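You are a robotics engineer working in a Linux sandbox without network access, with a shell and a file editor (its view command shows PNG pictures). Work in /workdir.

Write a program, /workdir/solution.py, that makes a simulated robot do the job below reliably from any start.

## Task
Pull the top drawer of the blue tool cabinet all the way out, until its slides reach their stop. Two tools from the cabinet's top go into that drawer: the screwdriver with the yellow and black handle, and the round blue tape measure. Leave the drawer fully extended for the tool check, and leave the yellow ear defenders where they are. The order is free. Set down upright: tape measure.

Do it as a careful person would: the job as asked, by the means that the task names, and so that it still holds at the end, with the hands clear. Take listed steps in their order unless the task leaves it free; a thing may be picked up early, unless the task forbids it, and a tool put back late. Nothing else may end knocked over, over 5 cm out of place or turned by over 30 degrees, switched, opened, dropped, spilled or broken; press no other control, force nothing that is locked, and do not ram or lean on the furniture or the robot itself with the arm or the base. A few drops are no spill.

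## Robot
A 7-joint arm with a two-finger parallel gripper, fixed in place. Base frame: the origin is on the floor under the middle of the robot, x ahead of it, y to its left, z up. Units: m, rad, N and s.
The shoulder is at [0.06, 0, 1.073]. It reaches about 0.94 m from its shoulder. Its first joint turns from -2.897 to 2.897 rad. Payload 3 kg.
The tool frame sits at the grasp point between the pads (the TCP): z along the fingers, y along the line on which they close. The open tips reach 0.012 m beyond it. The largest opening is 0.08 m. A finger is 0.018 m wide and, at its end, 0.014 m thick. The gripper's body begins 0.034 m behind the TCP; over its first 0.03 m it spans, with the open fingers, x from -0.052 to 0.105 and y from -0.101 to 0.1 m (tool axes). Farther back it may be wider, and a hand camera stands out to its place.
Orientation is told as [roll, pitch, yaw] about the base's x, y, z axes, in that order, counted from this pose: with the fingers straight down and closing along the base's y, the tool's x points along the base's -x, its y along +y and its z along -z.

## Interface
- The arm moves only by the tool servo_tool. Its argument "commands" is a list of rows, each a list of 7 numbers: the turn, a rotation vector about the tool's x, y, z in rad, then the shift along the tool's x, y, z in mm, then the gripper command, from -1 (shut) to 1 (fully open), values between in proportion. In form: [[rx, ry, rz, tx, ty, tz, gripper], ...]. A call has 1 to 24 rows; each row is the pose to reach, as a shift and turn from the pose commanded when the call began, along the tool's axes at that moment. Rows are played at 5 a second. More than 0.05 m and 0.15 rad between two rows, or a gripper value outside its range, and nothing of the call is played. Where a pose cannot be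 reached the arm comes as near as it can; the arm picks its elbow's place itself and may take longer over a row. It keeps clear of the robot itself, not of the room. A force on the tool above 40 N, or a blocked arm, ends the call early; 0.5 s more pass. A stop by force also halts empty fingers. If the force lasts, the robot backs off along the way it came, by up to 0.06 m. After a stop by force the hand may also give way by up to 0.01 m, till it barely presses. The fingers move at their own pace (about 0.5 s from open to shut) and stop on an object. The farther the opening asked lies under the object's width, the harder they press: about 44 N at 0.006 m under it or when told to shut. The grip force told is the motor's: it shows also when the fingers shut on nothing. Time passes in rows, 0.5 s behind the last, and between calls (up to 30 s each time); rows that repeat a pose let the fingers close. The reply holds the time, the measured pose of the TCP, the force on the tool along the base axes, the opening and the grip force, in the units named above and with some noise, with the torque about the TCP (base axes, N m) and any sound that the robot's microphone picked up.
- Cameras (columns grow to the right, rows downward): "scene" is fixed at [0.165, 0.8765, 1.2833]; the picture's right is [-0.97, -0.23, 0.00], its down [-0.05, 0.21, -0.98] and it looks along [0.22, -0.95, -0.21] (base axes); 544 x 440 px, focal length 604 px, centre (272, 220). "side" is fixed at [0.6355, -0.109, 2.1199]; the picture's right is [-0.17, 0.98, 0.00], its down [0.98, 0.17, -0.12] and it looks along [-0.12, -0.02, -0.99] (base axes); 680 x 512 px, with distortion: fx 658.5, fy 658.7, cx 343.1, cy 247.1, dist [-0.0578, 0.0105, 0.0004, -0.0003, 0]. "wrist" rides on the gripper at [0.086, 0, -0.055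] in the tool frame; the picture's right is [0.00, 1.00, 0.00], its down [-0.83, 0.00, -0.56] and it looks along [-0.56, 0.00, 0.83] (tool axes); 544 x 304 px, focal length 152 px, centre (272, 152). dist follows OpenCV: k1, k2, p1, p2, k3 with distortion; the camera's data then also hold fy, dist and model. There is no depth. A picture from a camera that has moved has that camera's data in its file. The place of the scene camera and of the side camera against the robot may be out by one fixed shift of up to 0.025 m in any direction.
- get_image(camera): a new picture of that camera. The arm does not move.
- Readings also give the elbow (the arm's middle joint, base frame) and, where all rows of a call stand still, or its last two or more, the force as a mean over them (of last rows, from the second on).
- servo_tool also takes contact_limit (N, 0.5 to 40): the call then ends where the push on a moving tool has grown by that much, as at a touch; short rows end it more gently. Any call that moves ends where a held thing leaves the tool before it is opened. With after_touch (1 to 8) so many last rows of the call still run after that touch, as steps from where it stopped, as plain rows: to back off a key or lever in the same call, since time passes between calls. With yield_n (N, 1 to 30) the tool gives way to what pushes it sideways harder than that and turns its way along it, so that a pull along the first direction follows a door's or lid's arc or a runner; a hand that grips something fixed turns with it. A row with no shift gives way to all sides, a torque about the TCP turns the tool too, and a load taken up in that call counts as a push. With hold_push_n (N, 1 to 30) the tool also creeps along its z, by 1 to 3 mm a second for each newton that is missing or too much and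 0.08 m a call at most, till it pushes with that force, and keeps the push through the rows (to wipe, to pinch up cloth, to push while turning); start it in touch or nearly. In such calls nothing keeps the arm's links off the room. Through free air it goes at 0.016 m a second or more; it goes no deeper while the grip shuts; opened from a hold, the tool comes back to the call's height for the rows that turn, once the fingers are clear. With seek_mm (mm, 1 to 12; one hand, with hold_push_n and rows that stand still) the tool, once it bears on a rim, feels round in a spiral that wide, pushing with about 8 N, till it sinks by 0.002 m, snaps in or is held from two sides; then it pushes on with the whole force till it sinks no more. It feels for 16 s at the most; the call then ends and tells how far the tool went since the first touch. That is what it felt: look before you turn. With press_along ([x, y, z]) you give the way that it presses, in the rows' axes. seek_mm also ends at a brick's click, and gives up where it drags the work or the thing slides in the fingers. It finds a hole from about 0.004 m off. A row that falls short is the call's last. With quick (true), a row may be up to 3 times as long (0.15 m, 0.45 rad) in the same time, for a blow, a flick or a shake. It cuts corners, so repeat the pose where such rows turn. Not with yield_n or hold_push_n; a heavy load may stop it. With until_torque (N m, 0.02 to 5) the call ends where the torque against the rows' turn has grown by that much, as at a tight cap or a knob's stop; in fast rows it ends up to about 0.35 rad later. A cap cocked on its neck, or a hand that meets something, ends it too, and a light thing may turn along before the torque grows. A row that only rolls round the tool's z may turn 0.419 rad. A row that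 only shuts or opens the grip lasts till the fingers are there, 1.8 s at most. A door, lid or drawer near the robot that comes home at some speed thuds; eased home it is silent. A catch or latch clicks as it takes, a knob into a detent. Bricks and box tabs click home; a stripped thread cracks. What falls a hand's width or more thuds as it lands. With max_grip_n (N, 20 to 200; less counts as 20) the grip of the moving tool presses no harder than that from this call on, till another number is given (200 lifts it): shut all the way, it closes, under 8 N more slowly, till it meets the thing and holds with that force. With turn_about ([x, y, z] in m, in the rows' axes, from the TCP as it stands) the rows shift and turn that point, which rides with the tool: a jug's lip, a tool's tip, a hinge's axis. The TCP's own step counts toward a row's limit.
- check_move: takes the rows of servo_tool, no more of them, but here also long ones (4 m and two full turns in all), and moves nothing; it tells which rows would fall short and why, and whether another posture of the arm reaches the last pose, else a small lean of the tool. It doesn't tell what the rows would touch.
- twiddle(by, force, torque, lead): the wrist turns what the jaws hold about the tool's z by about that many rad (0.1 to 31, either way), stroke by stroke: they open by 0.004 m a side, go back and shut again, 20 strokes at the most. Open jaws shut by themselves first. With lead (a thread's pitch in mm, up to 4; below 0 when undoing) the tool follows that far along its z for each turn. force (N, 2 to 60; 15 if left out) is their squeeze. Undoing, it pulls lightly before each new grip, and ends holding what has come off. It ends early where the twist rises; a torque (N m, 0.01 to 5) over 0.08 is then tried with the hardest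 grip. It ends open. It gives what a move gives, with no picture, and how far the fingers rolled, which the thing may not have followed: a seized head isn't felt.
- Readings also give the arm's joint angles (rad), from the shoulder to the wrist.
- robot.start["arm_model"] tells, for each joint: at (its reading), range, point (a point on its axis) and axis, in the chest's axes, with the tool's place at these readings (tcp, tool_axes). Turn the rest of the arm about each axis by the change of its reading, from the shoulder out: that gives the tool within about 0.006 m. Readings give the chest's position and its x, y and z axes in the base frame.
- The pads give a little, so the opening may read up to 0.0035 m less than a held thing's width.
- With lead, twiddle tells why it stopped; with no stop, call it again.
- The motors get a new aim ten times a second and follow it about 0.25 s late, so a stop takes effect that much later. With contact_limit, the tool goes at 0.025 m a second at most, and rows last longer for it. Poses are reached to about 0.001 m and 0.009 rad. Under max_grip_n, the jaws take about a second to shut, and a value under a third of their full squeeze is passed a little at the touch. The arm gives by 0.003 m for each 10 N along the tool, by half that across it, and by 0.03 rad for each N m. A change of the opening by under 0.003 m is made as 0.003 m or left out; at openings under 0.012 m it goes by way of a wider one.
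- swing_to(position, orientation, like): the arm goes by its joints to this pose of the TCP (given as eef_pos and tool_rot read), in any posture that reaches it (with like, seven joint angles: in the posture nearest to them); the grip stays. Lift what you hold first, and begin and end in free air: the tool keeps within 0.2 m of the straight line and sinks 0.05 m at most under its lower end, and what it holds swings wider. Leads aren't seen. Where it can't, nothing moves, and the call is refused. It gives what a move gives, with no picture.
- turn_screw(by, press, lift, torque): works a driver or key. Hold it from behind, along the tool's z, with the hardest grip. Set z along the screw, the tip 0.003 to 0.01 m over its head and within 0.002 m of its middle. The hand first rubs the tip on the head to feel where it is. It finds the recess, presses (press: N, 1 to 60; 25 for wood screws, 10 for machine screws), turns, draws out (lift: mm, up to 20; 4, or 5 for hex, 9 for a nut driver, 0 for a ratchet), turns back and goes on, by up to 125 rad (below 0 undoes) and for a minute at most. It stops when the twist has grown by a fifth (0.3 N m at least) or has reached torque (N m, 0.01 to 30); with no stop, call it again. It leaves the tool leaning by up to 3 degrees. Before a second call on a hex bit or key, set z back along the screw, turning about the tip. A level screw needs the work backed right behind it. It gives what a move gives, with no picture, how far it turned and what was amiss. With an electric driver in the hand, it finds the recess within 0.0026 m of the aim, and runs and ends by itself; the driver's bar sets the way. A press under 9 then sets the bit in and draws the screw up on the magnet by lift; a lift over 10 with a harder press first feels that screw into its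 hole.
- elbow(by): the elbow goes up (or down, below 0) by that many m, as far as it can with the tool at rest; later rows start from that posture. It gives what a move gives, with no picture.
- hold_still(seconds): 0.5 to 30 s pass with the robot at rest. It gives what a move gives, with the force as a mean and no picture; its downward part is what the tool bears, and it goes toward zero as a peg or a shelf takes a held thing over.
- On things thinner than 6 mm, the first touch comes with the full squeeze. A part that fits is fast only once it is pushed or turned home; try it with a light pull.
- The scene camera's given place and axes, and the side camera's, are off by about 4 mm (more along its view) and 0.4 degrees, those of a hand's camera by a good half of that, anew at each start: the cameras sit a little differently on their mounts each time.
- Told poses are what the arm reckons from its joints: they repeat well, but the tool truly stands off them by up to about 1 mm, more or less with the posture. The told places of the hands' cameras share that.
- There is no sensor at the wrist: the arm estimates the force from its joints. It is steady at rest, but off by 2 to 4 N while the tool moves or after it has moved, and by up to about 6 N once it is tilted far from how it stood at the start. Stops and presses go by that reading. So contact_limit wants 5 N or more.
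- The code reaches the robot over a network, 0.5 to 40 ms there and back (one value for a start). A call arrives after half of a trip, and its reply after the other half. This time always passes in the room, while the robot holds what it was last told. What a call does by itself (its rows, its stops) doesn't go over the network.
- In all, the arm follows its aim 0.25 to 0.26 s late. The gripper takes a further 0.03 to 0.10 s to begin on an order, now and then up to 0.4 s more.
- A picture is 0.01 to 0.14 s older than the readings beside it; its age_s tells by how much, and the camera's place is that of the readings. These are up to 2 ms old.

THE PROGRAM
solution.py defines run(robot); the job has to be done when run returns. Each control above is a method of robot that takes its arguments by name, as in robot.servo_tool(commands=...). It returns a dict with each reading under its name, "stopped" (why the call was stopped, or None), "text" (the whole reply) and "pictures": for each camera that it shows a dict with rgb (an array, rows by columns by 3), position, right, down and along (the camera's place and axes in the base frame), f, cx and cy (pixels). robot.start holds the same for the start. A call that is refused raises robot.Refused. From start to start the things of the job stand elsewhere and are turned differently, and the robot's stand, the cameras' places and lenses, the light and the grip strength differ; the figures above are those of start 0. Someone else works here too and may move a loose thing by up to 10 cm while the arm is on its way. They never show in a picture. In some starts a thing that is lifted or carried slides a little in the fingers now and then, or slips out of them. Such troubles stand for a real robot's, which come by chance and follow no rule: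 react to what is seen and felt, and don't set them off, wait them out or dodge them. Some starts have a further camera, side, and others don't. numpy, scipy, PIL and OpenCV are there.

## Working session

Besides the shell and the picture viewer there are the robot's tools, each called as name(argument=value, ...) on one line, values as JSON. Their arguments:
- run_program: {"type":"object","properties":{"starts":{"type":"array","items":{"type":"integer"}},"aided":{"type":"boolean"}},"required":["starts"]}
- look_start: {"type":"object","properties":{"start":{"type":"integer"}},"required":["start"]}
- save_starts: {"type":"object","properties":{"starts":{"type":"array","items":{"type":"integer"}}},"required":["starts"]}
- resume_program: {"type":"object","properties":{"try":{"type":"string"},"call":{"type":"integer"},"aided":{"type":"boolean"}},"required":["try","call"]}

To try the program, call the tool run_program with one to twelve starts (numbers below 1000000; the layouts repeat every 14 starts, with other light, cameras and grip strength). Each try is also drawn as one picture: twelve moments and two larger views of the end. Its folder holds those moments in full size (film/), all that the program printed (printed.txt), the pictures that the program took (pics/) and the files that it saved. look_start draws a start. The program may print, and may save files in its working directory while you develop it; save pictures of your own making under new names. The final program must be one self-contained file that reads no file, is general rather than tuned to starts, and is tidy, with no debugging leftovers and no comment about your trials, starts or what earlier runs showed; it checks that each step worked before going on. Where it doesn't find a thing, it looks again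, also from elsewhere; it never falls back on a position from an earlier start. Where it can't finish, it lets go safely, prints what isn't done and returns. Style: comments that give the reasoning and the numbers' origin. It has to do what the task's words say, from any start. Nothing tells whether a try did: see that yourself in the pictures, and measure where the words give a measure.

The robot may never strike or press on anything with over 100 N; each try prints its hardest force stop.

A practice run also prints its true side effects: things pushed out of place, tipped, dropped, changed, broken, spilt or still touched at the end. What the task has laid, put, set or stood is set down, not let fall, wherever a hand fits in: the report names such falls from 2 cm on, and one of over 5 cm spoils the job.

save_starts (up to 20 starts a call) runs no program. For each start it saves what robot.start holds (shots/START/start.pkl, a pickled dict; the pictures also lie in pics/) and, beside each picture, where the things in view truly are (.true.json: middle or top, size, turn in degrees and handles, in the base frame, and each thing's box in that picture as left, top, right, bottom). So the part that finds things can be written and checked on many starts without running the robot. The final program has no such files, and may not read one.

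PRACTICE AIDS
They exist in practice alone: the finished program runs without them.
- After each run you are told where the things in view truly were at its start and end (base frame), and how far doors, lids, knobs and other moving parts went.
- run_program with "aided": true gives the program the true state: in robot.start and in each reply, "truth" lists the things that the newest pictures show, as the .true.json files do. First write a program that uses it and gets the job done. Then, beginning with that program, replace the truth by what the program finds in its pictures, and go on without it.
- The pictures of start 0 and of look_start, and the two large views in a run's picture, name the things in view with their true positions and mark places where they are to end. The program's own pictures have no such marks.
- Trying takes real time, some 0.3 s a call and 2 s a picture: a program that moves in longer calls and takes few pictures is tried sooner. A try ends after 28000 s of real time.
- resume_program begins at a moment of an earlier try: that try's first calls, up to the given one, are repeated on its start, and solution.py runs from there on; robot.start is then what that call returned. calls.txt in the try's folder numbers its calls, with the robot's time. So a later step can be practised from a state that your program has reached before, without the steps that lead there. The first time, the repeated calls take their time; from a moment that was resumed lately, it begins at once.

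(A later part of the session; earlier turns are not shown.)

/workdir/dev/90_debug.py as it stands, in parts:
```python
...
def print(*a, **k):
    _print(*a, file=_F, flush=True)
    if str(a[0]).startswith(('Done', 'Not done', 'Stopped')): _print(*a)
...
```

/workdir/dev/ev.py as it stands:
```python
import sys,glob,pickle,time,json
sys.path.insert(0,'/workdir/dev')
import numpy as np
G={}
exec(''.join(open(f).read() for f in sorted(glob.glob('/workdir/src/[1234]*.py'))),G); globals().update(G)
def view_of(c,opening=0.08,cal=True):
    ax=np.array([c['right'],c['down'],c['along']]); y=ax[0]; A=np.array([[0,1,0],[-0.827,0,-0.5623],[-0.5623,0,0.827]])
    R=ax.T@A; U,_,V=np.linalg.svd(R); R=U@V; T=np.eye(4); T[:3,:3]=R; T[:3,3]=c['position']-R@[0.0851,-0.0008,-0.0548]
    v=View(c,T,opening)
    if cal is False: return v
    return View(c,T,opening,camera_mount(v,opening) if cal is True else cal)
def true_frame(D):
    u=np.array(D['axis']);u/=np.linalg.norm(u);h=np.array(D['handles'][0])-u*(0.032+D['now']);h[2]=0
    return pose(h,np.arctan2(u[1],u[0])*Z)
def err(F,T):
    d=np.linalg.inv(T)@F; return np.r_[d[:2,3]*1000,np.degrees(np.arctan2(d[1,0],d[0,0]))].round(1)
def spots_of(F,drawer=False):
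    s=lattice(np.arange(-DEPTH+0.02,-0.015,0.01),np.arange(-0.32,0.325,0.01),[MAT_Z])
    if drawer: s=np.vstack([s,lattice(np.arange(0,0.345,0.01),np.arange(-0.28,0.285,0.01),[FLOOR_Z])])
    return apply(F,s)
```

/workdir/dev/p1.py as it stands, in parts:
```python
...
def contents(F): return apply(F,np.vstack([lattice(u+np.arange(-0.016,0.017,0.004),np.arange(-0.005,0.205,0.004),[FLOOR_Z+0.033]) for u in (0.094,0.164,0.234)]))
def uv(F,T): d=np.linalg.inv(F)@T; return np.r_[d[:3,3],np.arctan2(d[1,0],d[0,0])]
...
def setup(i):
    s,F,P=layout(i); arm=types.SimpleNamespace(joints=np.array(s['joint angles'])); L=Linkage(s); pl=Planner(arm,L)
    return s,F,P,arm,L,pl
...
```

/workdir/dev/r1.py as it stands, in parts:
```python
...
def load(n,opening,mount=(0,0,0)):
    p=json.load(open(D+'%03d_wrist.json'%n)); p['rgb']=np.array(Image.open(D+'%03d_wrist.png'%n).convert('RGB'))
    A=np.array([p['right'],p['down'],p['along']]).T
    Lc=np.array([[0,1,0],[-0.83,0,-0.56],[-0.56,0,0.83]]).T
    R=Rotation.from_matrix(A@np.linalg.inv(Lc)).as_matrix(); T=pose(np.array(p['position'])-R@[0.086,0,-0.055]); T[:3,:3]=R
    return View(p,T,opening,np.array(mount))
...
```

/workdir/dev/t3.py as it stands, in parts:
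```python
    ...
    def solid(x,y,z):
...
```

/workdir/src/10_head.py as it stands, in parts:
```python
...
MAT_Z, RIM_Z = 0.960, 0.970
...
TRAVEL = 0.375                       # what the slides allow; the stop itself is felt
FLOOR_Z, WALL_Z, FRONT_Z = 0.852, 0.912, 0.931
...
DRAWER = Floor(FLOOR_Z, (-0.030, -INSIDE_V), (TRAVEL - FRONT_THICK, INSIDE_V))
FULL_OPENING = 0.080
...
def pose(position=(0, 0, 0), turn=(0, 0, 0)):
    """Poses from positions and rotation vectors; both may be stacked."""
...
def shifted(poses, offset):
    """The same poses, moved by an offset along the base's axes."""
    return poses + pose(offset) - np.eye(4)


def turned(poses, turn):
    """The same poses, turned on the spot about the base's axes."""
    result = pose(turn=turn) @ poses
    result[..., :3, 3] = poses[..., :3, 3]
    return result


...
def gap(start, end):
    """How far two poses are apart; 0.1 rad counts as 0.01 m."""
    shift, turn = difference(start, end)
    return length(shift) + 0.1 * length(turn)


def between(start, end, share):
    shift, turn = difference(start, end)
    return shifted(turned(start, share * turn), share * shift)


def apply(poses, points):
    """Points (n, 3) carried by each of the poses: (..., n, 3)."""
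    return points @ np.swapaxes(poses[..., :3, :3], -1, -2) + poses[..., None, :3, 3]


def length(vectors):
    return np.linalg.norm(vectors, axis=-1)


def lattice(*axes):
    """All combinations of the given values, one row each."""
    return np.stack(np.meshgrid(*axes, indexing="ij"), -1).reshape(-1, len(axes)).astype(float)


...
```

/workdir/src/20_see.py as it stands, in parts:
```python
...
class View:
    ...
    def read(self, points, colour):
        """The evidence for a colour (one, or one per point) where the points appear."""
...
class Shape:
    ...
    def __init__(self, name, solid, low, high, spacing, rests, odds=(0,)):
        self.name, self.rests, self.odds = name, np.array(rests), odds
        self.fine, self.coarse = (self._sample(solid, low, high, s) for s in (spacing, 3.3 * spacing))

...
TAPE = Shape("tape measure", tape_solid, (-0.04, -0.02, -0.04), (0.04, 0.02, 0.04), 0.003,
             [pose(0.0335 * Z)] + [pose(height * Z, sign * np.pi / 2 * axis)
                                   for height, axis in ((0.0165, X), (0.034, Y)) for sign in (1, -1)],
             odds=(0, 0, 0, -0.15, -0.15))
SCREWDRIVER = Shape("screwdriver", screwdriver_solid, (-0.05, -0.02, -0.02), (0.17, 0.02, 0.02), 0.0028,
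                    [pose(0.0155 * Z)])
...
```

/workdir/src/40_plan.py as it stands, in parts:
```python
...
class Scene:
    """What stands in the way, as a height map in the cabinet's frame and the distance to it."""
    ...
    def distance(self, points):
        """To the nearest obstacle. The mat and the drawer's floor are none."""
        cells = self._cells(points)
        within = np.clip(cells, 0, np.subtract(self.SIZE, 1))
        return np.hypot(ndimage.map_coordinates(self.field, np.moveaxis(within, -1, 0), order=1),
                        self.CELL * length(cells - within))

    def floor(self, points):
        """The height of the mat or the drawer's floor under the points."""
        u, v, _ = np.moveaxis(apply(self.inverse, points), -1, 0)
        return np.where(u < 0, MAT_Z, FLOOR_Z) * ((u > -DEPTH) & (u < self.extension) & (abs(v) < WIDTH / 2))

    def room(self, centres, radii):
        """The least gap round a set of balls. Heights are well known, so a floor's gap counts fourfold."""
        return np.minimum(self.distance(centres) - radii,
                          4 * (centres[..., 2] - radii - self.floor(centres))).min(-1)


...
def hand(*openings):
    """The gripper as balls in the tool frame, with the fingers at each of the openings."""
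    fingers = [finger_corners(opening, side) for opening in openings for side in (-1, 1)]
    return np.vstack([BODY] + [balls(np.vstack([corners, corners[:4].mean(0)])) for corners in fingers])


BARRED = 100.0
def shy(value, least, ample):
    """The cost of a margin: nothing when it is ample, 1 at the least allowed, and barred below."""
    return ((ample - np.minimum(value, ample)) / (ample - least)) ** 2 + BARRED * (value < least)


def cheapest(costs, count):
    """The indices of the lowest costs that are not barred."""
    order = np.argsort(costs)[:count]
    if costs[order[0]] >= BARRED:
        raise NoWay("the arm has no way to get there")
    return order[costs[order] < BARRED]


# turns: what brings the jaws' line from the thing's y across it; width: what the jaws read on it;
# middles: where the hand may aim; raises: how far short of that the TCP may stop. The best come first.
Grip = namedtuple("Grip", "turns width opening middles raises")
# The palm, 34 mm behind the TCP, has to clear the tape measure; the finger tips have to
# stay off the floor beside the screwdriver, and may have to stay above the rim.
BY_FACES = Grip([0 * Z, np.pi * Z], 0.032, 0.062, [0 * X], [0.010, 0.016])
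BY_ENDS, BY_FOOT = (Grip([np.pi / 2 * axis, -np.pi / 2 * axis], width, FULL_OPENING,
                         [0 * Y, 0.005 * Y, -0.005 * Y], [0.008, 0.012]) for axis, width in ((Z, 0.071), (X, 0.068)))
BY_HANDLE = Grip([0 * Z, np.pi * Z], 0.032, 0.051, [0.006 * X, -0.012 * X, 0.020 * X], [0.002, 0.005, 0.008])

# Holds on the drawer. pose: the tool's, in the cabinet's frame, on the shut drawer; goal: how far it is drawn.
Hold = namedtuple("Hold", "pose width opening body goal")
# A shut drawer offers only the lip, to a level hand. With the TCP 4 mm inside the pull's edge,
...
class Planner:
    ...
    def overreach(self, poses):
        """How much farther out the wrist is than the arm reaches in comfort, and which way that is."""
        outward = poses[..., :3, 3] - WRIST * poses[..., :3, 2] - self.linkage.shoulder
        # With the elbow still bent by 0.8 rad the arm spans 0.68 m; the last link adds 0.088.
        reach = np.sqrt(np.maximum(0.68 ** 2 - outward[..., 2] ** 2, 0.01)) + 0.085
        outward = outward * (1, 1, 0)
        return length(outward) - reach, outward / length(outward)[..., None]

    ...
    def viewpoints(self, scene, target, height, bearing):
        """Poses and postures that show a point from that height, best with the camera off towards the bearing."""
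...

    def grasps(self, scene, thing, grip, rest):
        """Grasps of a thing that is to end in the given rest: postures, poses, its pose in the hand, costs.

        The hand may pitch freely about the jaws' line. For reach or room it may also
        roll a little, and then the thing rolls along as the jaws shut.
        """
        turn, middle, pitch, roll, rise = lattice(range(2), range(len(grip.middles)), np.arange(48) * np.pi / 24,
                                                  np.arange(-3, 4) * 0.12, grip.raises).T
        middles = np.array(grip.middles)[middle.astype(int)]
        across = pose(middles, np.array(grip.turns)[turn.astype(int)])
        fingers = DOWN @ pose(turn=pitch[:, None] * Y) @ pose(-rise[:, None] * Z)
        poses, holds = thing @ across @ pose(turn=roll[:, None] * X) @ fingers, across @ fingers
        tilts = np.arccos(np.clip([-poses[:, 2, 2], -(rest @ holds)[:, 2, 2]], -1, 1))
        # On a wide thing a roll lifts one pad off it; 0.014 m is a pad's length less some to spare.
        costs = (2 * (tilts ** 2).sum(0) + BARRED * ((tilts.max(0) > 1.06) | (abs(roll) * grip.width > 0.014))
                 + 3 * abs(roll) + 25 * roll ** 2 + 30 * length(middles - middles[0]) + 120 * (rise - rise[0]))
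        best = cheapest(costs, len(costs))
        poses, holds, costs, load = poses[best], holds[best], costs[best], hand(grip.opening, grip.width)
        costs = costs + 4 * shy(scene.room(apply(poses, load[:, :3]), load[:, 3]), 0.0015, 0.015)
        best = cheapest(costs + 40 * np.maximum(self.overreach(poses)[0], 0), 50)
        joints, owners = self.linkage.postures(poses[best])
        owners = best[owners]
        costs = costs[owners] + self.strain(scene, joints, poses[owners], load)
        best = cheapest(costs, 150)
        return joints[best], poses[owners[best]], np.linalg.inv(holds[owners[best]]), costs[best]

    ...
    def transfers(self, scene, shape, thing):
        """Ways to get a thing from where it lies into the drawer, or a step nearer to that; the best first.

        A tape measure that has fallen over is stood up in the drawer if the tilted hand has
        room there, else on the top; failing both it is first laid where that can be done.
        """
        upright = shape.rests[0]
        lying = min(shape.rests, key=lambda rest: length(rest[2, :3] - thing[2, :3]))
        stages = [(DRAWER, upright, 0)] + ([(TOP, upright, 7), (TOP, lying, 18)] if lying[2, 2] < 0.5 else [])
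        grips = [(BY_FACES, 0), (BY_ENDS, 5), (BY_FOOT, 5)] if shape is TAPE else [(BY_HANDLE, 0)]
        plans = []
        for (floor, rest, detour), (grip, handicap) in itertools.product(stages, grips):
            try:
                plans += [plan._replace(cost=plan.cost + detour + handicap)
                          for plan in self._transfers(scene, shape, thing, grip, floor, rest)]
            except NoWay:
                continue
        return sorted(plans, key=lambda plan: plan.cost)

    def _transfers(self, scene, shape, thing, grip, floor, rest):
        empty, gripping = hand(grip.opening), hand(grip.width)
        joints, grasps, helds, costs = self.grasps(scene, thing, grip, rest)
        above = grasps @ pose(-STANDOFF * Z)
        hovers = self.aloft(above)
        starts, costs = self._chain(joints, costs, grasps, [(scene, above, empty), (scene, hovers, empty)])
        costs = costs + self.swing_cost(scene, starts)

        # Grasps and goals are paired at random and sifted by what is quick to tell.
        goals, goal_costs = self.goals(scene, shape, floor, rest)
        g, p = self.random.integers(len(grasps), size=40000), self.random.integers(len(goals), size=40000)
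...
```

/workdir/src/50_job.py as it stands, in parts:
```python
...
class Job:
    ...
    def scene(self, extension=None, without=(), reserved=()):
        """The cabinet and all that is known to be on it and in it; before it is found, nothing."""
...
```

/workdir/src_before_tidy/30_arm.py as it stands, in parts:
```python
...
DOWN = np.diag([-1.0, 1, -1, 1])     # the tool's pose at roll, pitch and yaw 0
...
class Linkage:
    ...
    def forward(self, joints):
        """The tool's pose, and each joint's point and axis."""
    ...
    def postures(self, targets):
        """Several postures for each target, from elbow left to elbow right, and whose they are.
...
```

View /workdir/dev/m2032.png

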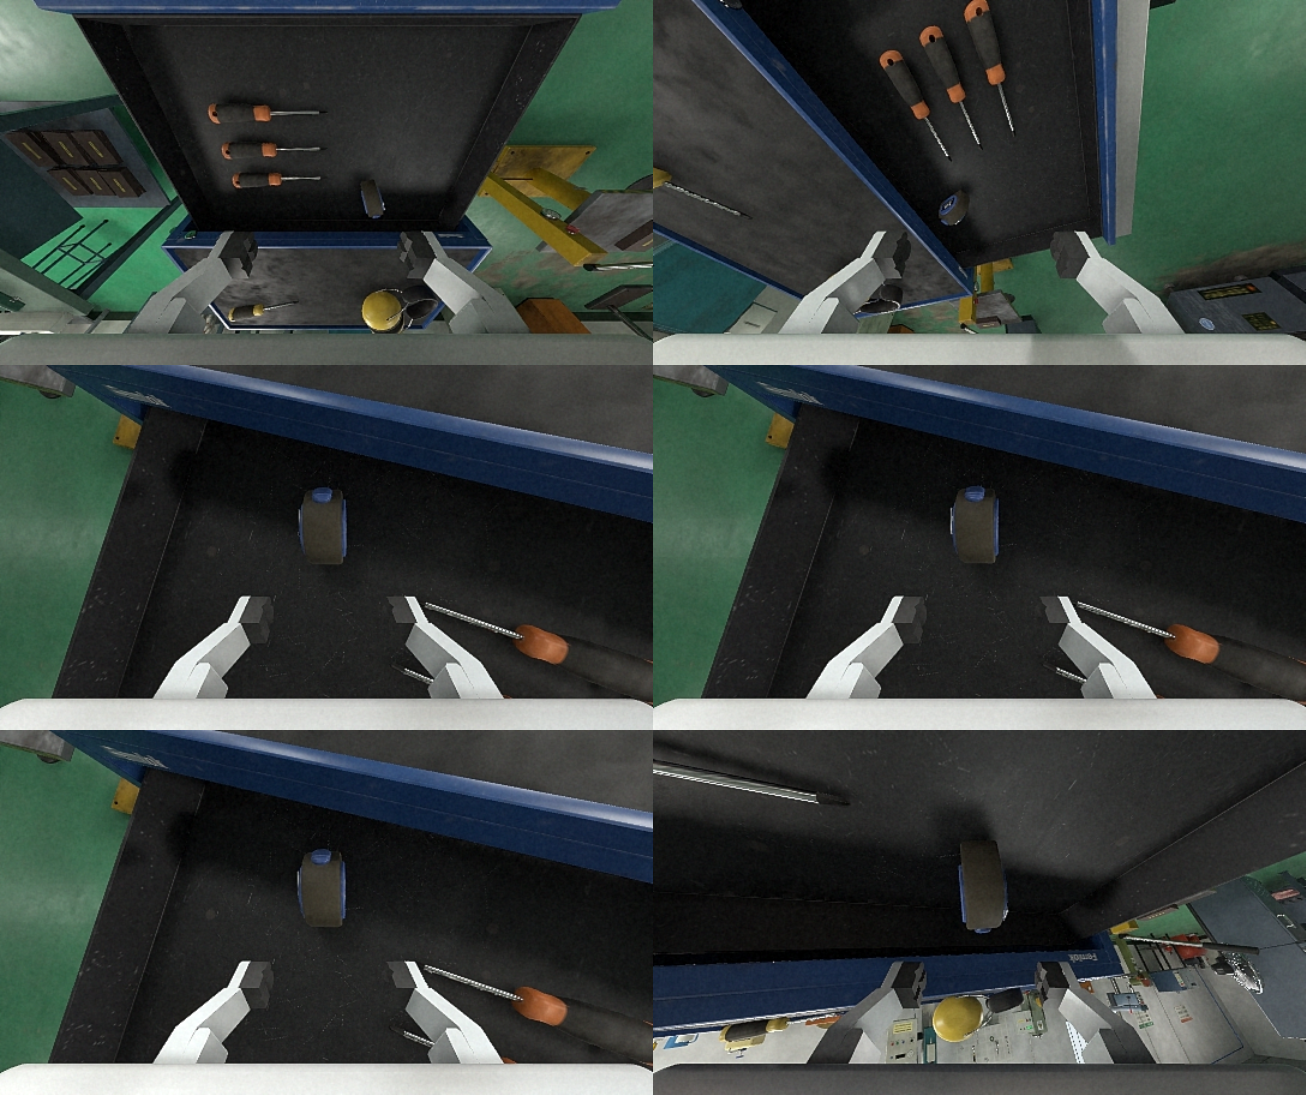

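```bash
cd /workdir && cat > dev/c2.py <<'EOF'
from p1 import *
# coverage: tools moved by up to 10 cm on the top; a tape or screwdriver fallen into the drawer near the face
kind=sys.argv[1]; n=int(sys.argv[2]); ok=tot=0
def name(g): return [k for k,v in G.items() if v is g][0]
def can(pl,S,sh,T):
    """best plan via the planner's own entry point"""
    return pl.transfers(S,sh,T)
for i in map(int,sys.argv[3:]):
    rng=np.random.default_rng(i)
    s,F,P,arm,L,pl=setup(i)
    sh=SCREWDRIVER if kind in('driver','driverfell') else TAPE
    if sh is SCREWDRIVER: P[TAPE]=F@pose((0.28,-0.23,FLOOR_Z+0.0335))
    S=Scene(F,TRAVEL,np.vstack([apply(p,x.fine.points) for x,p in P.items() if x is not sh]+[contents(F)]))
    c=apply(F,np.array([[-0.23,0,MAT_Z]]))[0]; b=np.arctan2(*(L.shoulder-c)[1::-1]); arm.joints=pl.viewpoints(S,c,0.33,b+0.6)[0][0]
    k=0; tries=0
    while k<n and tries<3000:
        tries+=1
        if kind in('driver','tape'):
            out=(P[sh][:3,3]-L.shoulder); a=np.arctan2(out[1],out[0])+rng.uniform(-1.2,1.2)
            T=shifted(P[sh],rng.uniform(0.06,0.10)*np.array([np.cos(a),np.sin(a),0]))
            if length((T[:3,3]-L.shoulder)[:2])<0.78: 
                if tries>200 and k==0: break
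                continue
        else:
            T=F@pose((rng.uniform(0.0,0.09),rng.uniform(-0.2,0.05),FLOOR_Z),rng.random()*7*Z)@sh.rests[0]
        q=apply(T,sh.coarse.points)
        if kind in('driver','tape'):
            if S.distance(q).min()<0.002 or (S.floor(q)!=MAT_Z).any(): continue
        elif S.distance(q).min()<0.001: continue
        k+=1; tot+=1; t1=time.time(); tr=can(pl,S,sh,T)
        line='%d %s r%.3f:'%(i,uv(F,T)[[0,1,3]],length((T[:3,3]-L.shoulder)[:2]))
        if tr:
            ok+=1; pp=tr[0]; g=pp.path[2]; d=(g@pp.held)@np.linalg.inv(T); load=hand(pp.grip.opening,pp.grip.width)
            line+=' %s n%d c%.0f tilt %.0f skew %.2f room %.0f'%(name(pp.grip),len(tr),pp.cost,np.degrees(np.arccos(-g[2,2]-1e-9)),np.arctan2(d[1,0],d[0,0]),1000*S.room(apply(g,load[:,:3]),load[:,3]))
        else: line+=' NONE'
        print(line,'%.0fs'%(time.time()-t1),flush=True)
print(kind,ok,tot)
EOF
cd dev && (OMP_NUM_THREADS=1 OPENBLAS_NUM_THREADS=1 timeout 550 python c2.py driver 6 0 1 2 3 4 5 6 7 8 9 10 11 12 13 > o_driver0.txt 2>&1 &
OMP_NUM_THREADS=1 OPENBLAS_NUM_THREADS=1 timeout 550 python c2.py tapefell 12 2 1 9 > o_fell0.txt 2>&1; wait); cat o_driver0.txt o_fell0.txt
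```

```text
0 [-0.28  0.14 -2.86] r0.799: BY_HANDLE n47 c5 tilt 8 skew -0.00 room 26 2s
0 [-0.29  0.01 -2.86] r0.842: BY_HANDLE n34 c5 tilt 23 skew -0.00 room 19 2s
0 [-0.27  0.05 -2.86] r0.814: BY_HANDLE n45 c5 tilt 15 skew -0.00 room 22 2s
0 [-0.27  0.04 -2.86] r0.811: BY_HANDLE n50 c5 tilt 8 skew -0.00 room 14 2s
0 [-0.29  0.05 -2.86] r0.827: BY_HANDLE n36 c5 tilt 15 skew -0.00 room 22 2s
0 [-0.28  0.02 -2.86] r0.824: BY_HANDLE n41 c5 tilt 15 skew -0.00 room 22 2s
2 [-0.37  0.27 -1.29] r0.867: NONE 0s
2 [-0.35  0.19 -1.29] r0.853: NONE 0s
2 [-0.39  0.21 -1.29] r0.892: NONE 0s
2 [-0.35  0.28 -1.29] r0.852: NONE 0s
2 [-0.38  0.28 -1.29] r0.881: NONE 0s
2 [-0.37  0.22 -1.29] r0.871: NONE 0s
3 [-0.37 -0.04  1.61] r0.870: BY_HANDLE n17 c7 tilt 23 skew 0.00 room 19 2s
3 [-0.42 -0.01  1.61] r0.872: BY_HANDLE n8 c13 tilt 23 skew 0.00 room 2 2s
3 [-0.38 -0.02  1.61] r0.861: BY_HANDLE n26 c6 tilt 23 skew 0.00 room 16 2s
3 [-0.39 -0.05  1.61] r0.890: BY_HANDLE n4 c10 tilt 23 skew 0.00 room 11 2s
3 [-0.39 -0.03  1.61] r0.870: BY_HANDLE n16 c7 tilt 23 skew 0.00 room 16 2s
3 [-0.35 -0.04  1.61] r0.858: BY_HANDLE n25 c6 tilt 23 skew 0.00 room 16 2s
7 [-0.26  0.08  3.11] r0.790: BY_HANDLE n56 c4 tilt 15 skew 0.00 room 22 2s
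7 [-0.28  0.12  3.11] r0.799: BY_HANDLE n59 c4 tilt 15 skew 0.00 room 22 2s
7 [-0.29  0.11  3.11] r0.807: BY_HANDLE n53 c5 tilt 15 skew 0.00 room 22 2s
7 [-0.27  0.09  3.11] r0.789: BY_HANDLE n49 c4 tilt 8 skew 0.00 room 26 2s
7 [-0.26  0.11  3.11] r0.783: BY_HANDLE n55 c4 tilt 8 skew 0.00 room 26 2s
7 [-0.29  0.1   3.11] r0.808: BY_HANDLE n45 c5 tilt 15 skew 0.00 room 22 2s
11 [-0.16 -0.11  1.34] r0.782: BY_HANDLE n45 c4 tilt 8 skew -0.00 room 26 2s
11 [-0.14 -0.12  1.34] r0.782: BY_HANDLE n43 c4 tilt 8 skew -0.00 room 26 2s
11 [-0.15 -0.11  1.34] r0.780: BY_HANDLE n49 c4 tilt 8 skew -0.00 room 26 2s
11 [-0.14 -0.12  1.34] r0.782: BY_HANDLE n51 c4 tilt 8 skew -0.00 room 26 2s
11 [-0.13 -0.13  1.34] r0.783: BY_HANDLE n48 c4 tilt 8 skew -0.00 room 26 2s
11 [-0.14 -0.12  1.34] r0.780: BY_HANDLE n48 c4 tilt 8 skew -0.00 room 26 2s
12 [-0.31  0.24 -0.44] r0.804: BY_HANDLE n39 c5 tilt 8 skew -0.00 room 26 2s
12 [-0.29  0.21 -0.44] r0.787: BY_HANDLE n42 c4 tilt 8 skew -0.00 room 26 2s
12 [-0.28  0.16 -0.44] r0.781: BY_HANDLE n39 c4 tilt 8 skew -0.00 room 26 2s
12 [-0.3   0.2  -0.44] r0.798: BY_HANDLE n39 c4 tilt 8 skew -0.00 room 26 2s
12 [-0.32  0.19 -0.44] r0.818: BY_HANDLE n35 c5 tilt 15 skew -0.00 room 22 2s
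12 [-0.31  0.14 -0.44] r0.812: BY_HANDLE n41 c4 tilt 15 skew -0.00 room 22 2s
13 [-0.36  0.1  -0.1 ] r0.831: BY_HANDLE n35 c5 tilt 15 skew -0.00 room 22 2s
13 [-0.36  0.13 -0.1 ] r0.821: BY_HANDLE n34 c4 tilt 15 skew -0.00 room 22 2s
13 [-0.39  0.26 -0.1 ] r0.823: BY_HANDLE n45 c5 tilt 15 skew -0.00 room 22 2s
13 [-0.37  0.16 -0.1 ] r0.825: BY_HANDLE n36 c5 tilt 15 skew -0.00 room 22 2s
13 [-0.36  0.09 -0.1 ] r0.827: BY_HANDLE n35 c4 tilt 15 skew -0.00 room 22 2s
13 [-0.37  0.24 -0.1 ] r0.812: BY_HANDLE n52 c5 tilt 15 skew -0.00 room 22 2s
driver 36 42
2 [ 0.06 -0.06  1.05] r0.572: BY_ENDS n24 c11 tilt 45 skew 0.00 room 10 3s
2 [ 0.04 -0.03  2.96] r0.571: NONE 2s
2 [ 0.06 -0.17  0.73] r0.649: BY_FACES n23 c7 tilt 45 skew -0.00 room 12 2s
2 [ 0.08 -0.04  2.85] r0.546: BY_FACES n13 c7 tilt 20 skew -0.01 room 11 2s
2 [ 0.05 -0.05 -0.25] r0.577: BY_FACES n13 c8 tilt 38 skew -0.00 room 12 2s
2 [ 0.04  0.02 -1.99] r0.539: BY_ENDS n13 c19 tilt 45 skew 0.00 room 5 2s
2 [ 0.07 -0.08 -1.44] r0.571: BY_ENDS n38 c7 tilt 8 skew -0.00 room 17 2s
2 [ 0.03 -0.07  1.51] r0.600: BY_ENDS n14 c12 tilt 38 skew -0.00 room 14 2s
2 [ 0.03  0.04 -2.14] r0.533: NONE 0s
2 [ 0.07 -0.1   1.37] r0.591: BY_ENDS n33 c7 tilt 15 skew 0.00 room 20 2s
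2 [ 0.06 -0.07  0.28] r0.584: BY_FACES n27 c5 tilt 23 skew -0.00 room 13 2s
2 [ 0.07 -0.06 -1.96] r0.564: BY_ENDS n22 c12 tilt 23 skew -0.00 room 8 3s
1 [ 0.09 -0.12  2.96] r0.655: BY_FACES n33 c1 tilt 8 skew 0.00 room 25 2s
1 [ 0.07 -0.1  -2.44] r0.642: BY_FACES n56 c5 tilt 38 skew 0.00 room 15 3s
1 [ 0.04 -0.17  2.82] r0.717: NONE 2s
1 [ 0.05 -0.17 -1.92] r0.717: BY_ENDS n24 c11 tilt 31 skew -0.00 room 11 2s
1 [ 0.07 -0.05  0.14] r0.607: BY_FACES n31 c4 tilt 15 skew 0.00 room 8 2s
1 [ 0.05 -0.13 -0.4 ] r0.684: BY_FACES n35 c6 tilt 38 skew -0.00 room 14 2s
1 [ 0.05 -0.07 -1.01] r0.642: BY_ENDS n9 c14 tilt 45 skew 0.00 room 11 1s
1 [ 0.07 -0.15 -0.67] r0.687: BY_FACES n39 c4 tilt 38 skew -0.00 room 14 3s
1 [ 0.09 -0.16 -2.91] r0.686: BY_FACES n31 c1 tilt 8 skew 0.00 room 21 2s
1 [ 0.08 -0.09 -2.16] r0.636: BY_FACES n85 c7 tilt 33 skew 0.01 room 11 4s
1 [ 0.02 -0.01  1.48] r0.613: NONE 2s
1 [ 0.07 -0.18 -0.5 ] r0.711: BY_FACES n26 c4 tilt 23 skew -0.00 room 12 4s
9 [ 0.08 -0.13 -2.06] r0.664: BY_FACES n80 c8 tilt 30 skew 0.03 room 12 4s
9 [ 0.07 -0.12 -1.35] r0.663: BY_ENDS n35 c7 tilt 15 skew 0.00 room 19 1s
9 [ 0.07 -0.15  0.44] r0.686: BY_FACES n42 c4 tilt 31 skew 0.00 room 16 1s
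9 [ 0.07 -0.18  0.24] r0.710: BY_FACES n29 c2 tilt 23 skew -0.00 room 23 2s
9 [ 0.07 -0.12  1.33] r0.663: BY_ENDS n37 c7 tilt 23 skew 0.00 room 20 2s
9 [ 0.05 -0.05  1.87] r0.621: BY_ENDS n48 c9 tilt 38 skew 0.00 room 16 2s
9 [ 0.07 -0.15 -1.22] r0.681: BY_ENDS n55 c7 tilt 23 skew -0.00 room 15 4s
9 [ 0.07 -0.06 -1.97] r0.620: BY_ENDS n54 c9 tilt 23 skew 0.00 room 10 3s
9 [ 0.05 -0.04  2.26] r0.614: BY_ENDS n12 c15 tilt 45 skew 0.00 room 8 3s
9 [ 0.06 -0.2   2.64] r0.727: BY_FACES n21 c5 tilt 31 skew -0.00 room 12 2s
9 [ 0.05 -0.   -1.92] r0.587: BY_ENDS n27 c14 tilt 45 skew -0.00 room 6 2s
9 [ 0.05 -0.06 -2.3 ] r0.633: BY_ENDS n6 c22 tilt 60 skew -0.00 room 7 3s
tapefell 32 36
```

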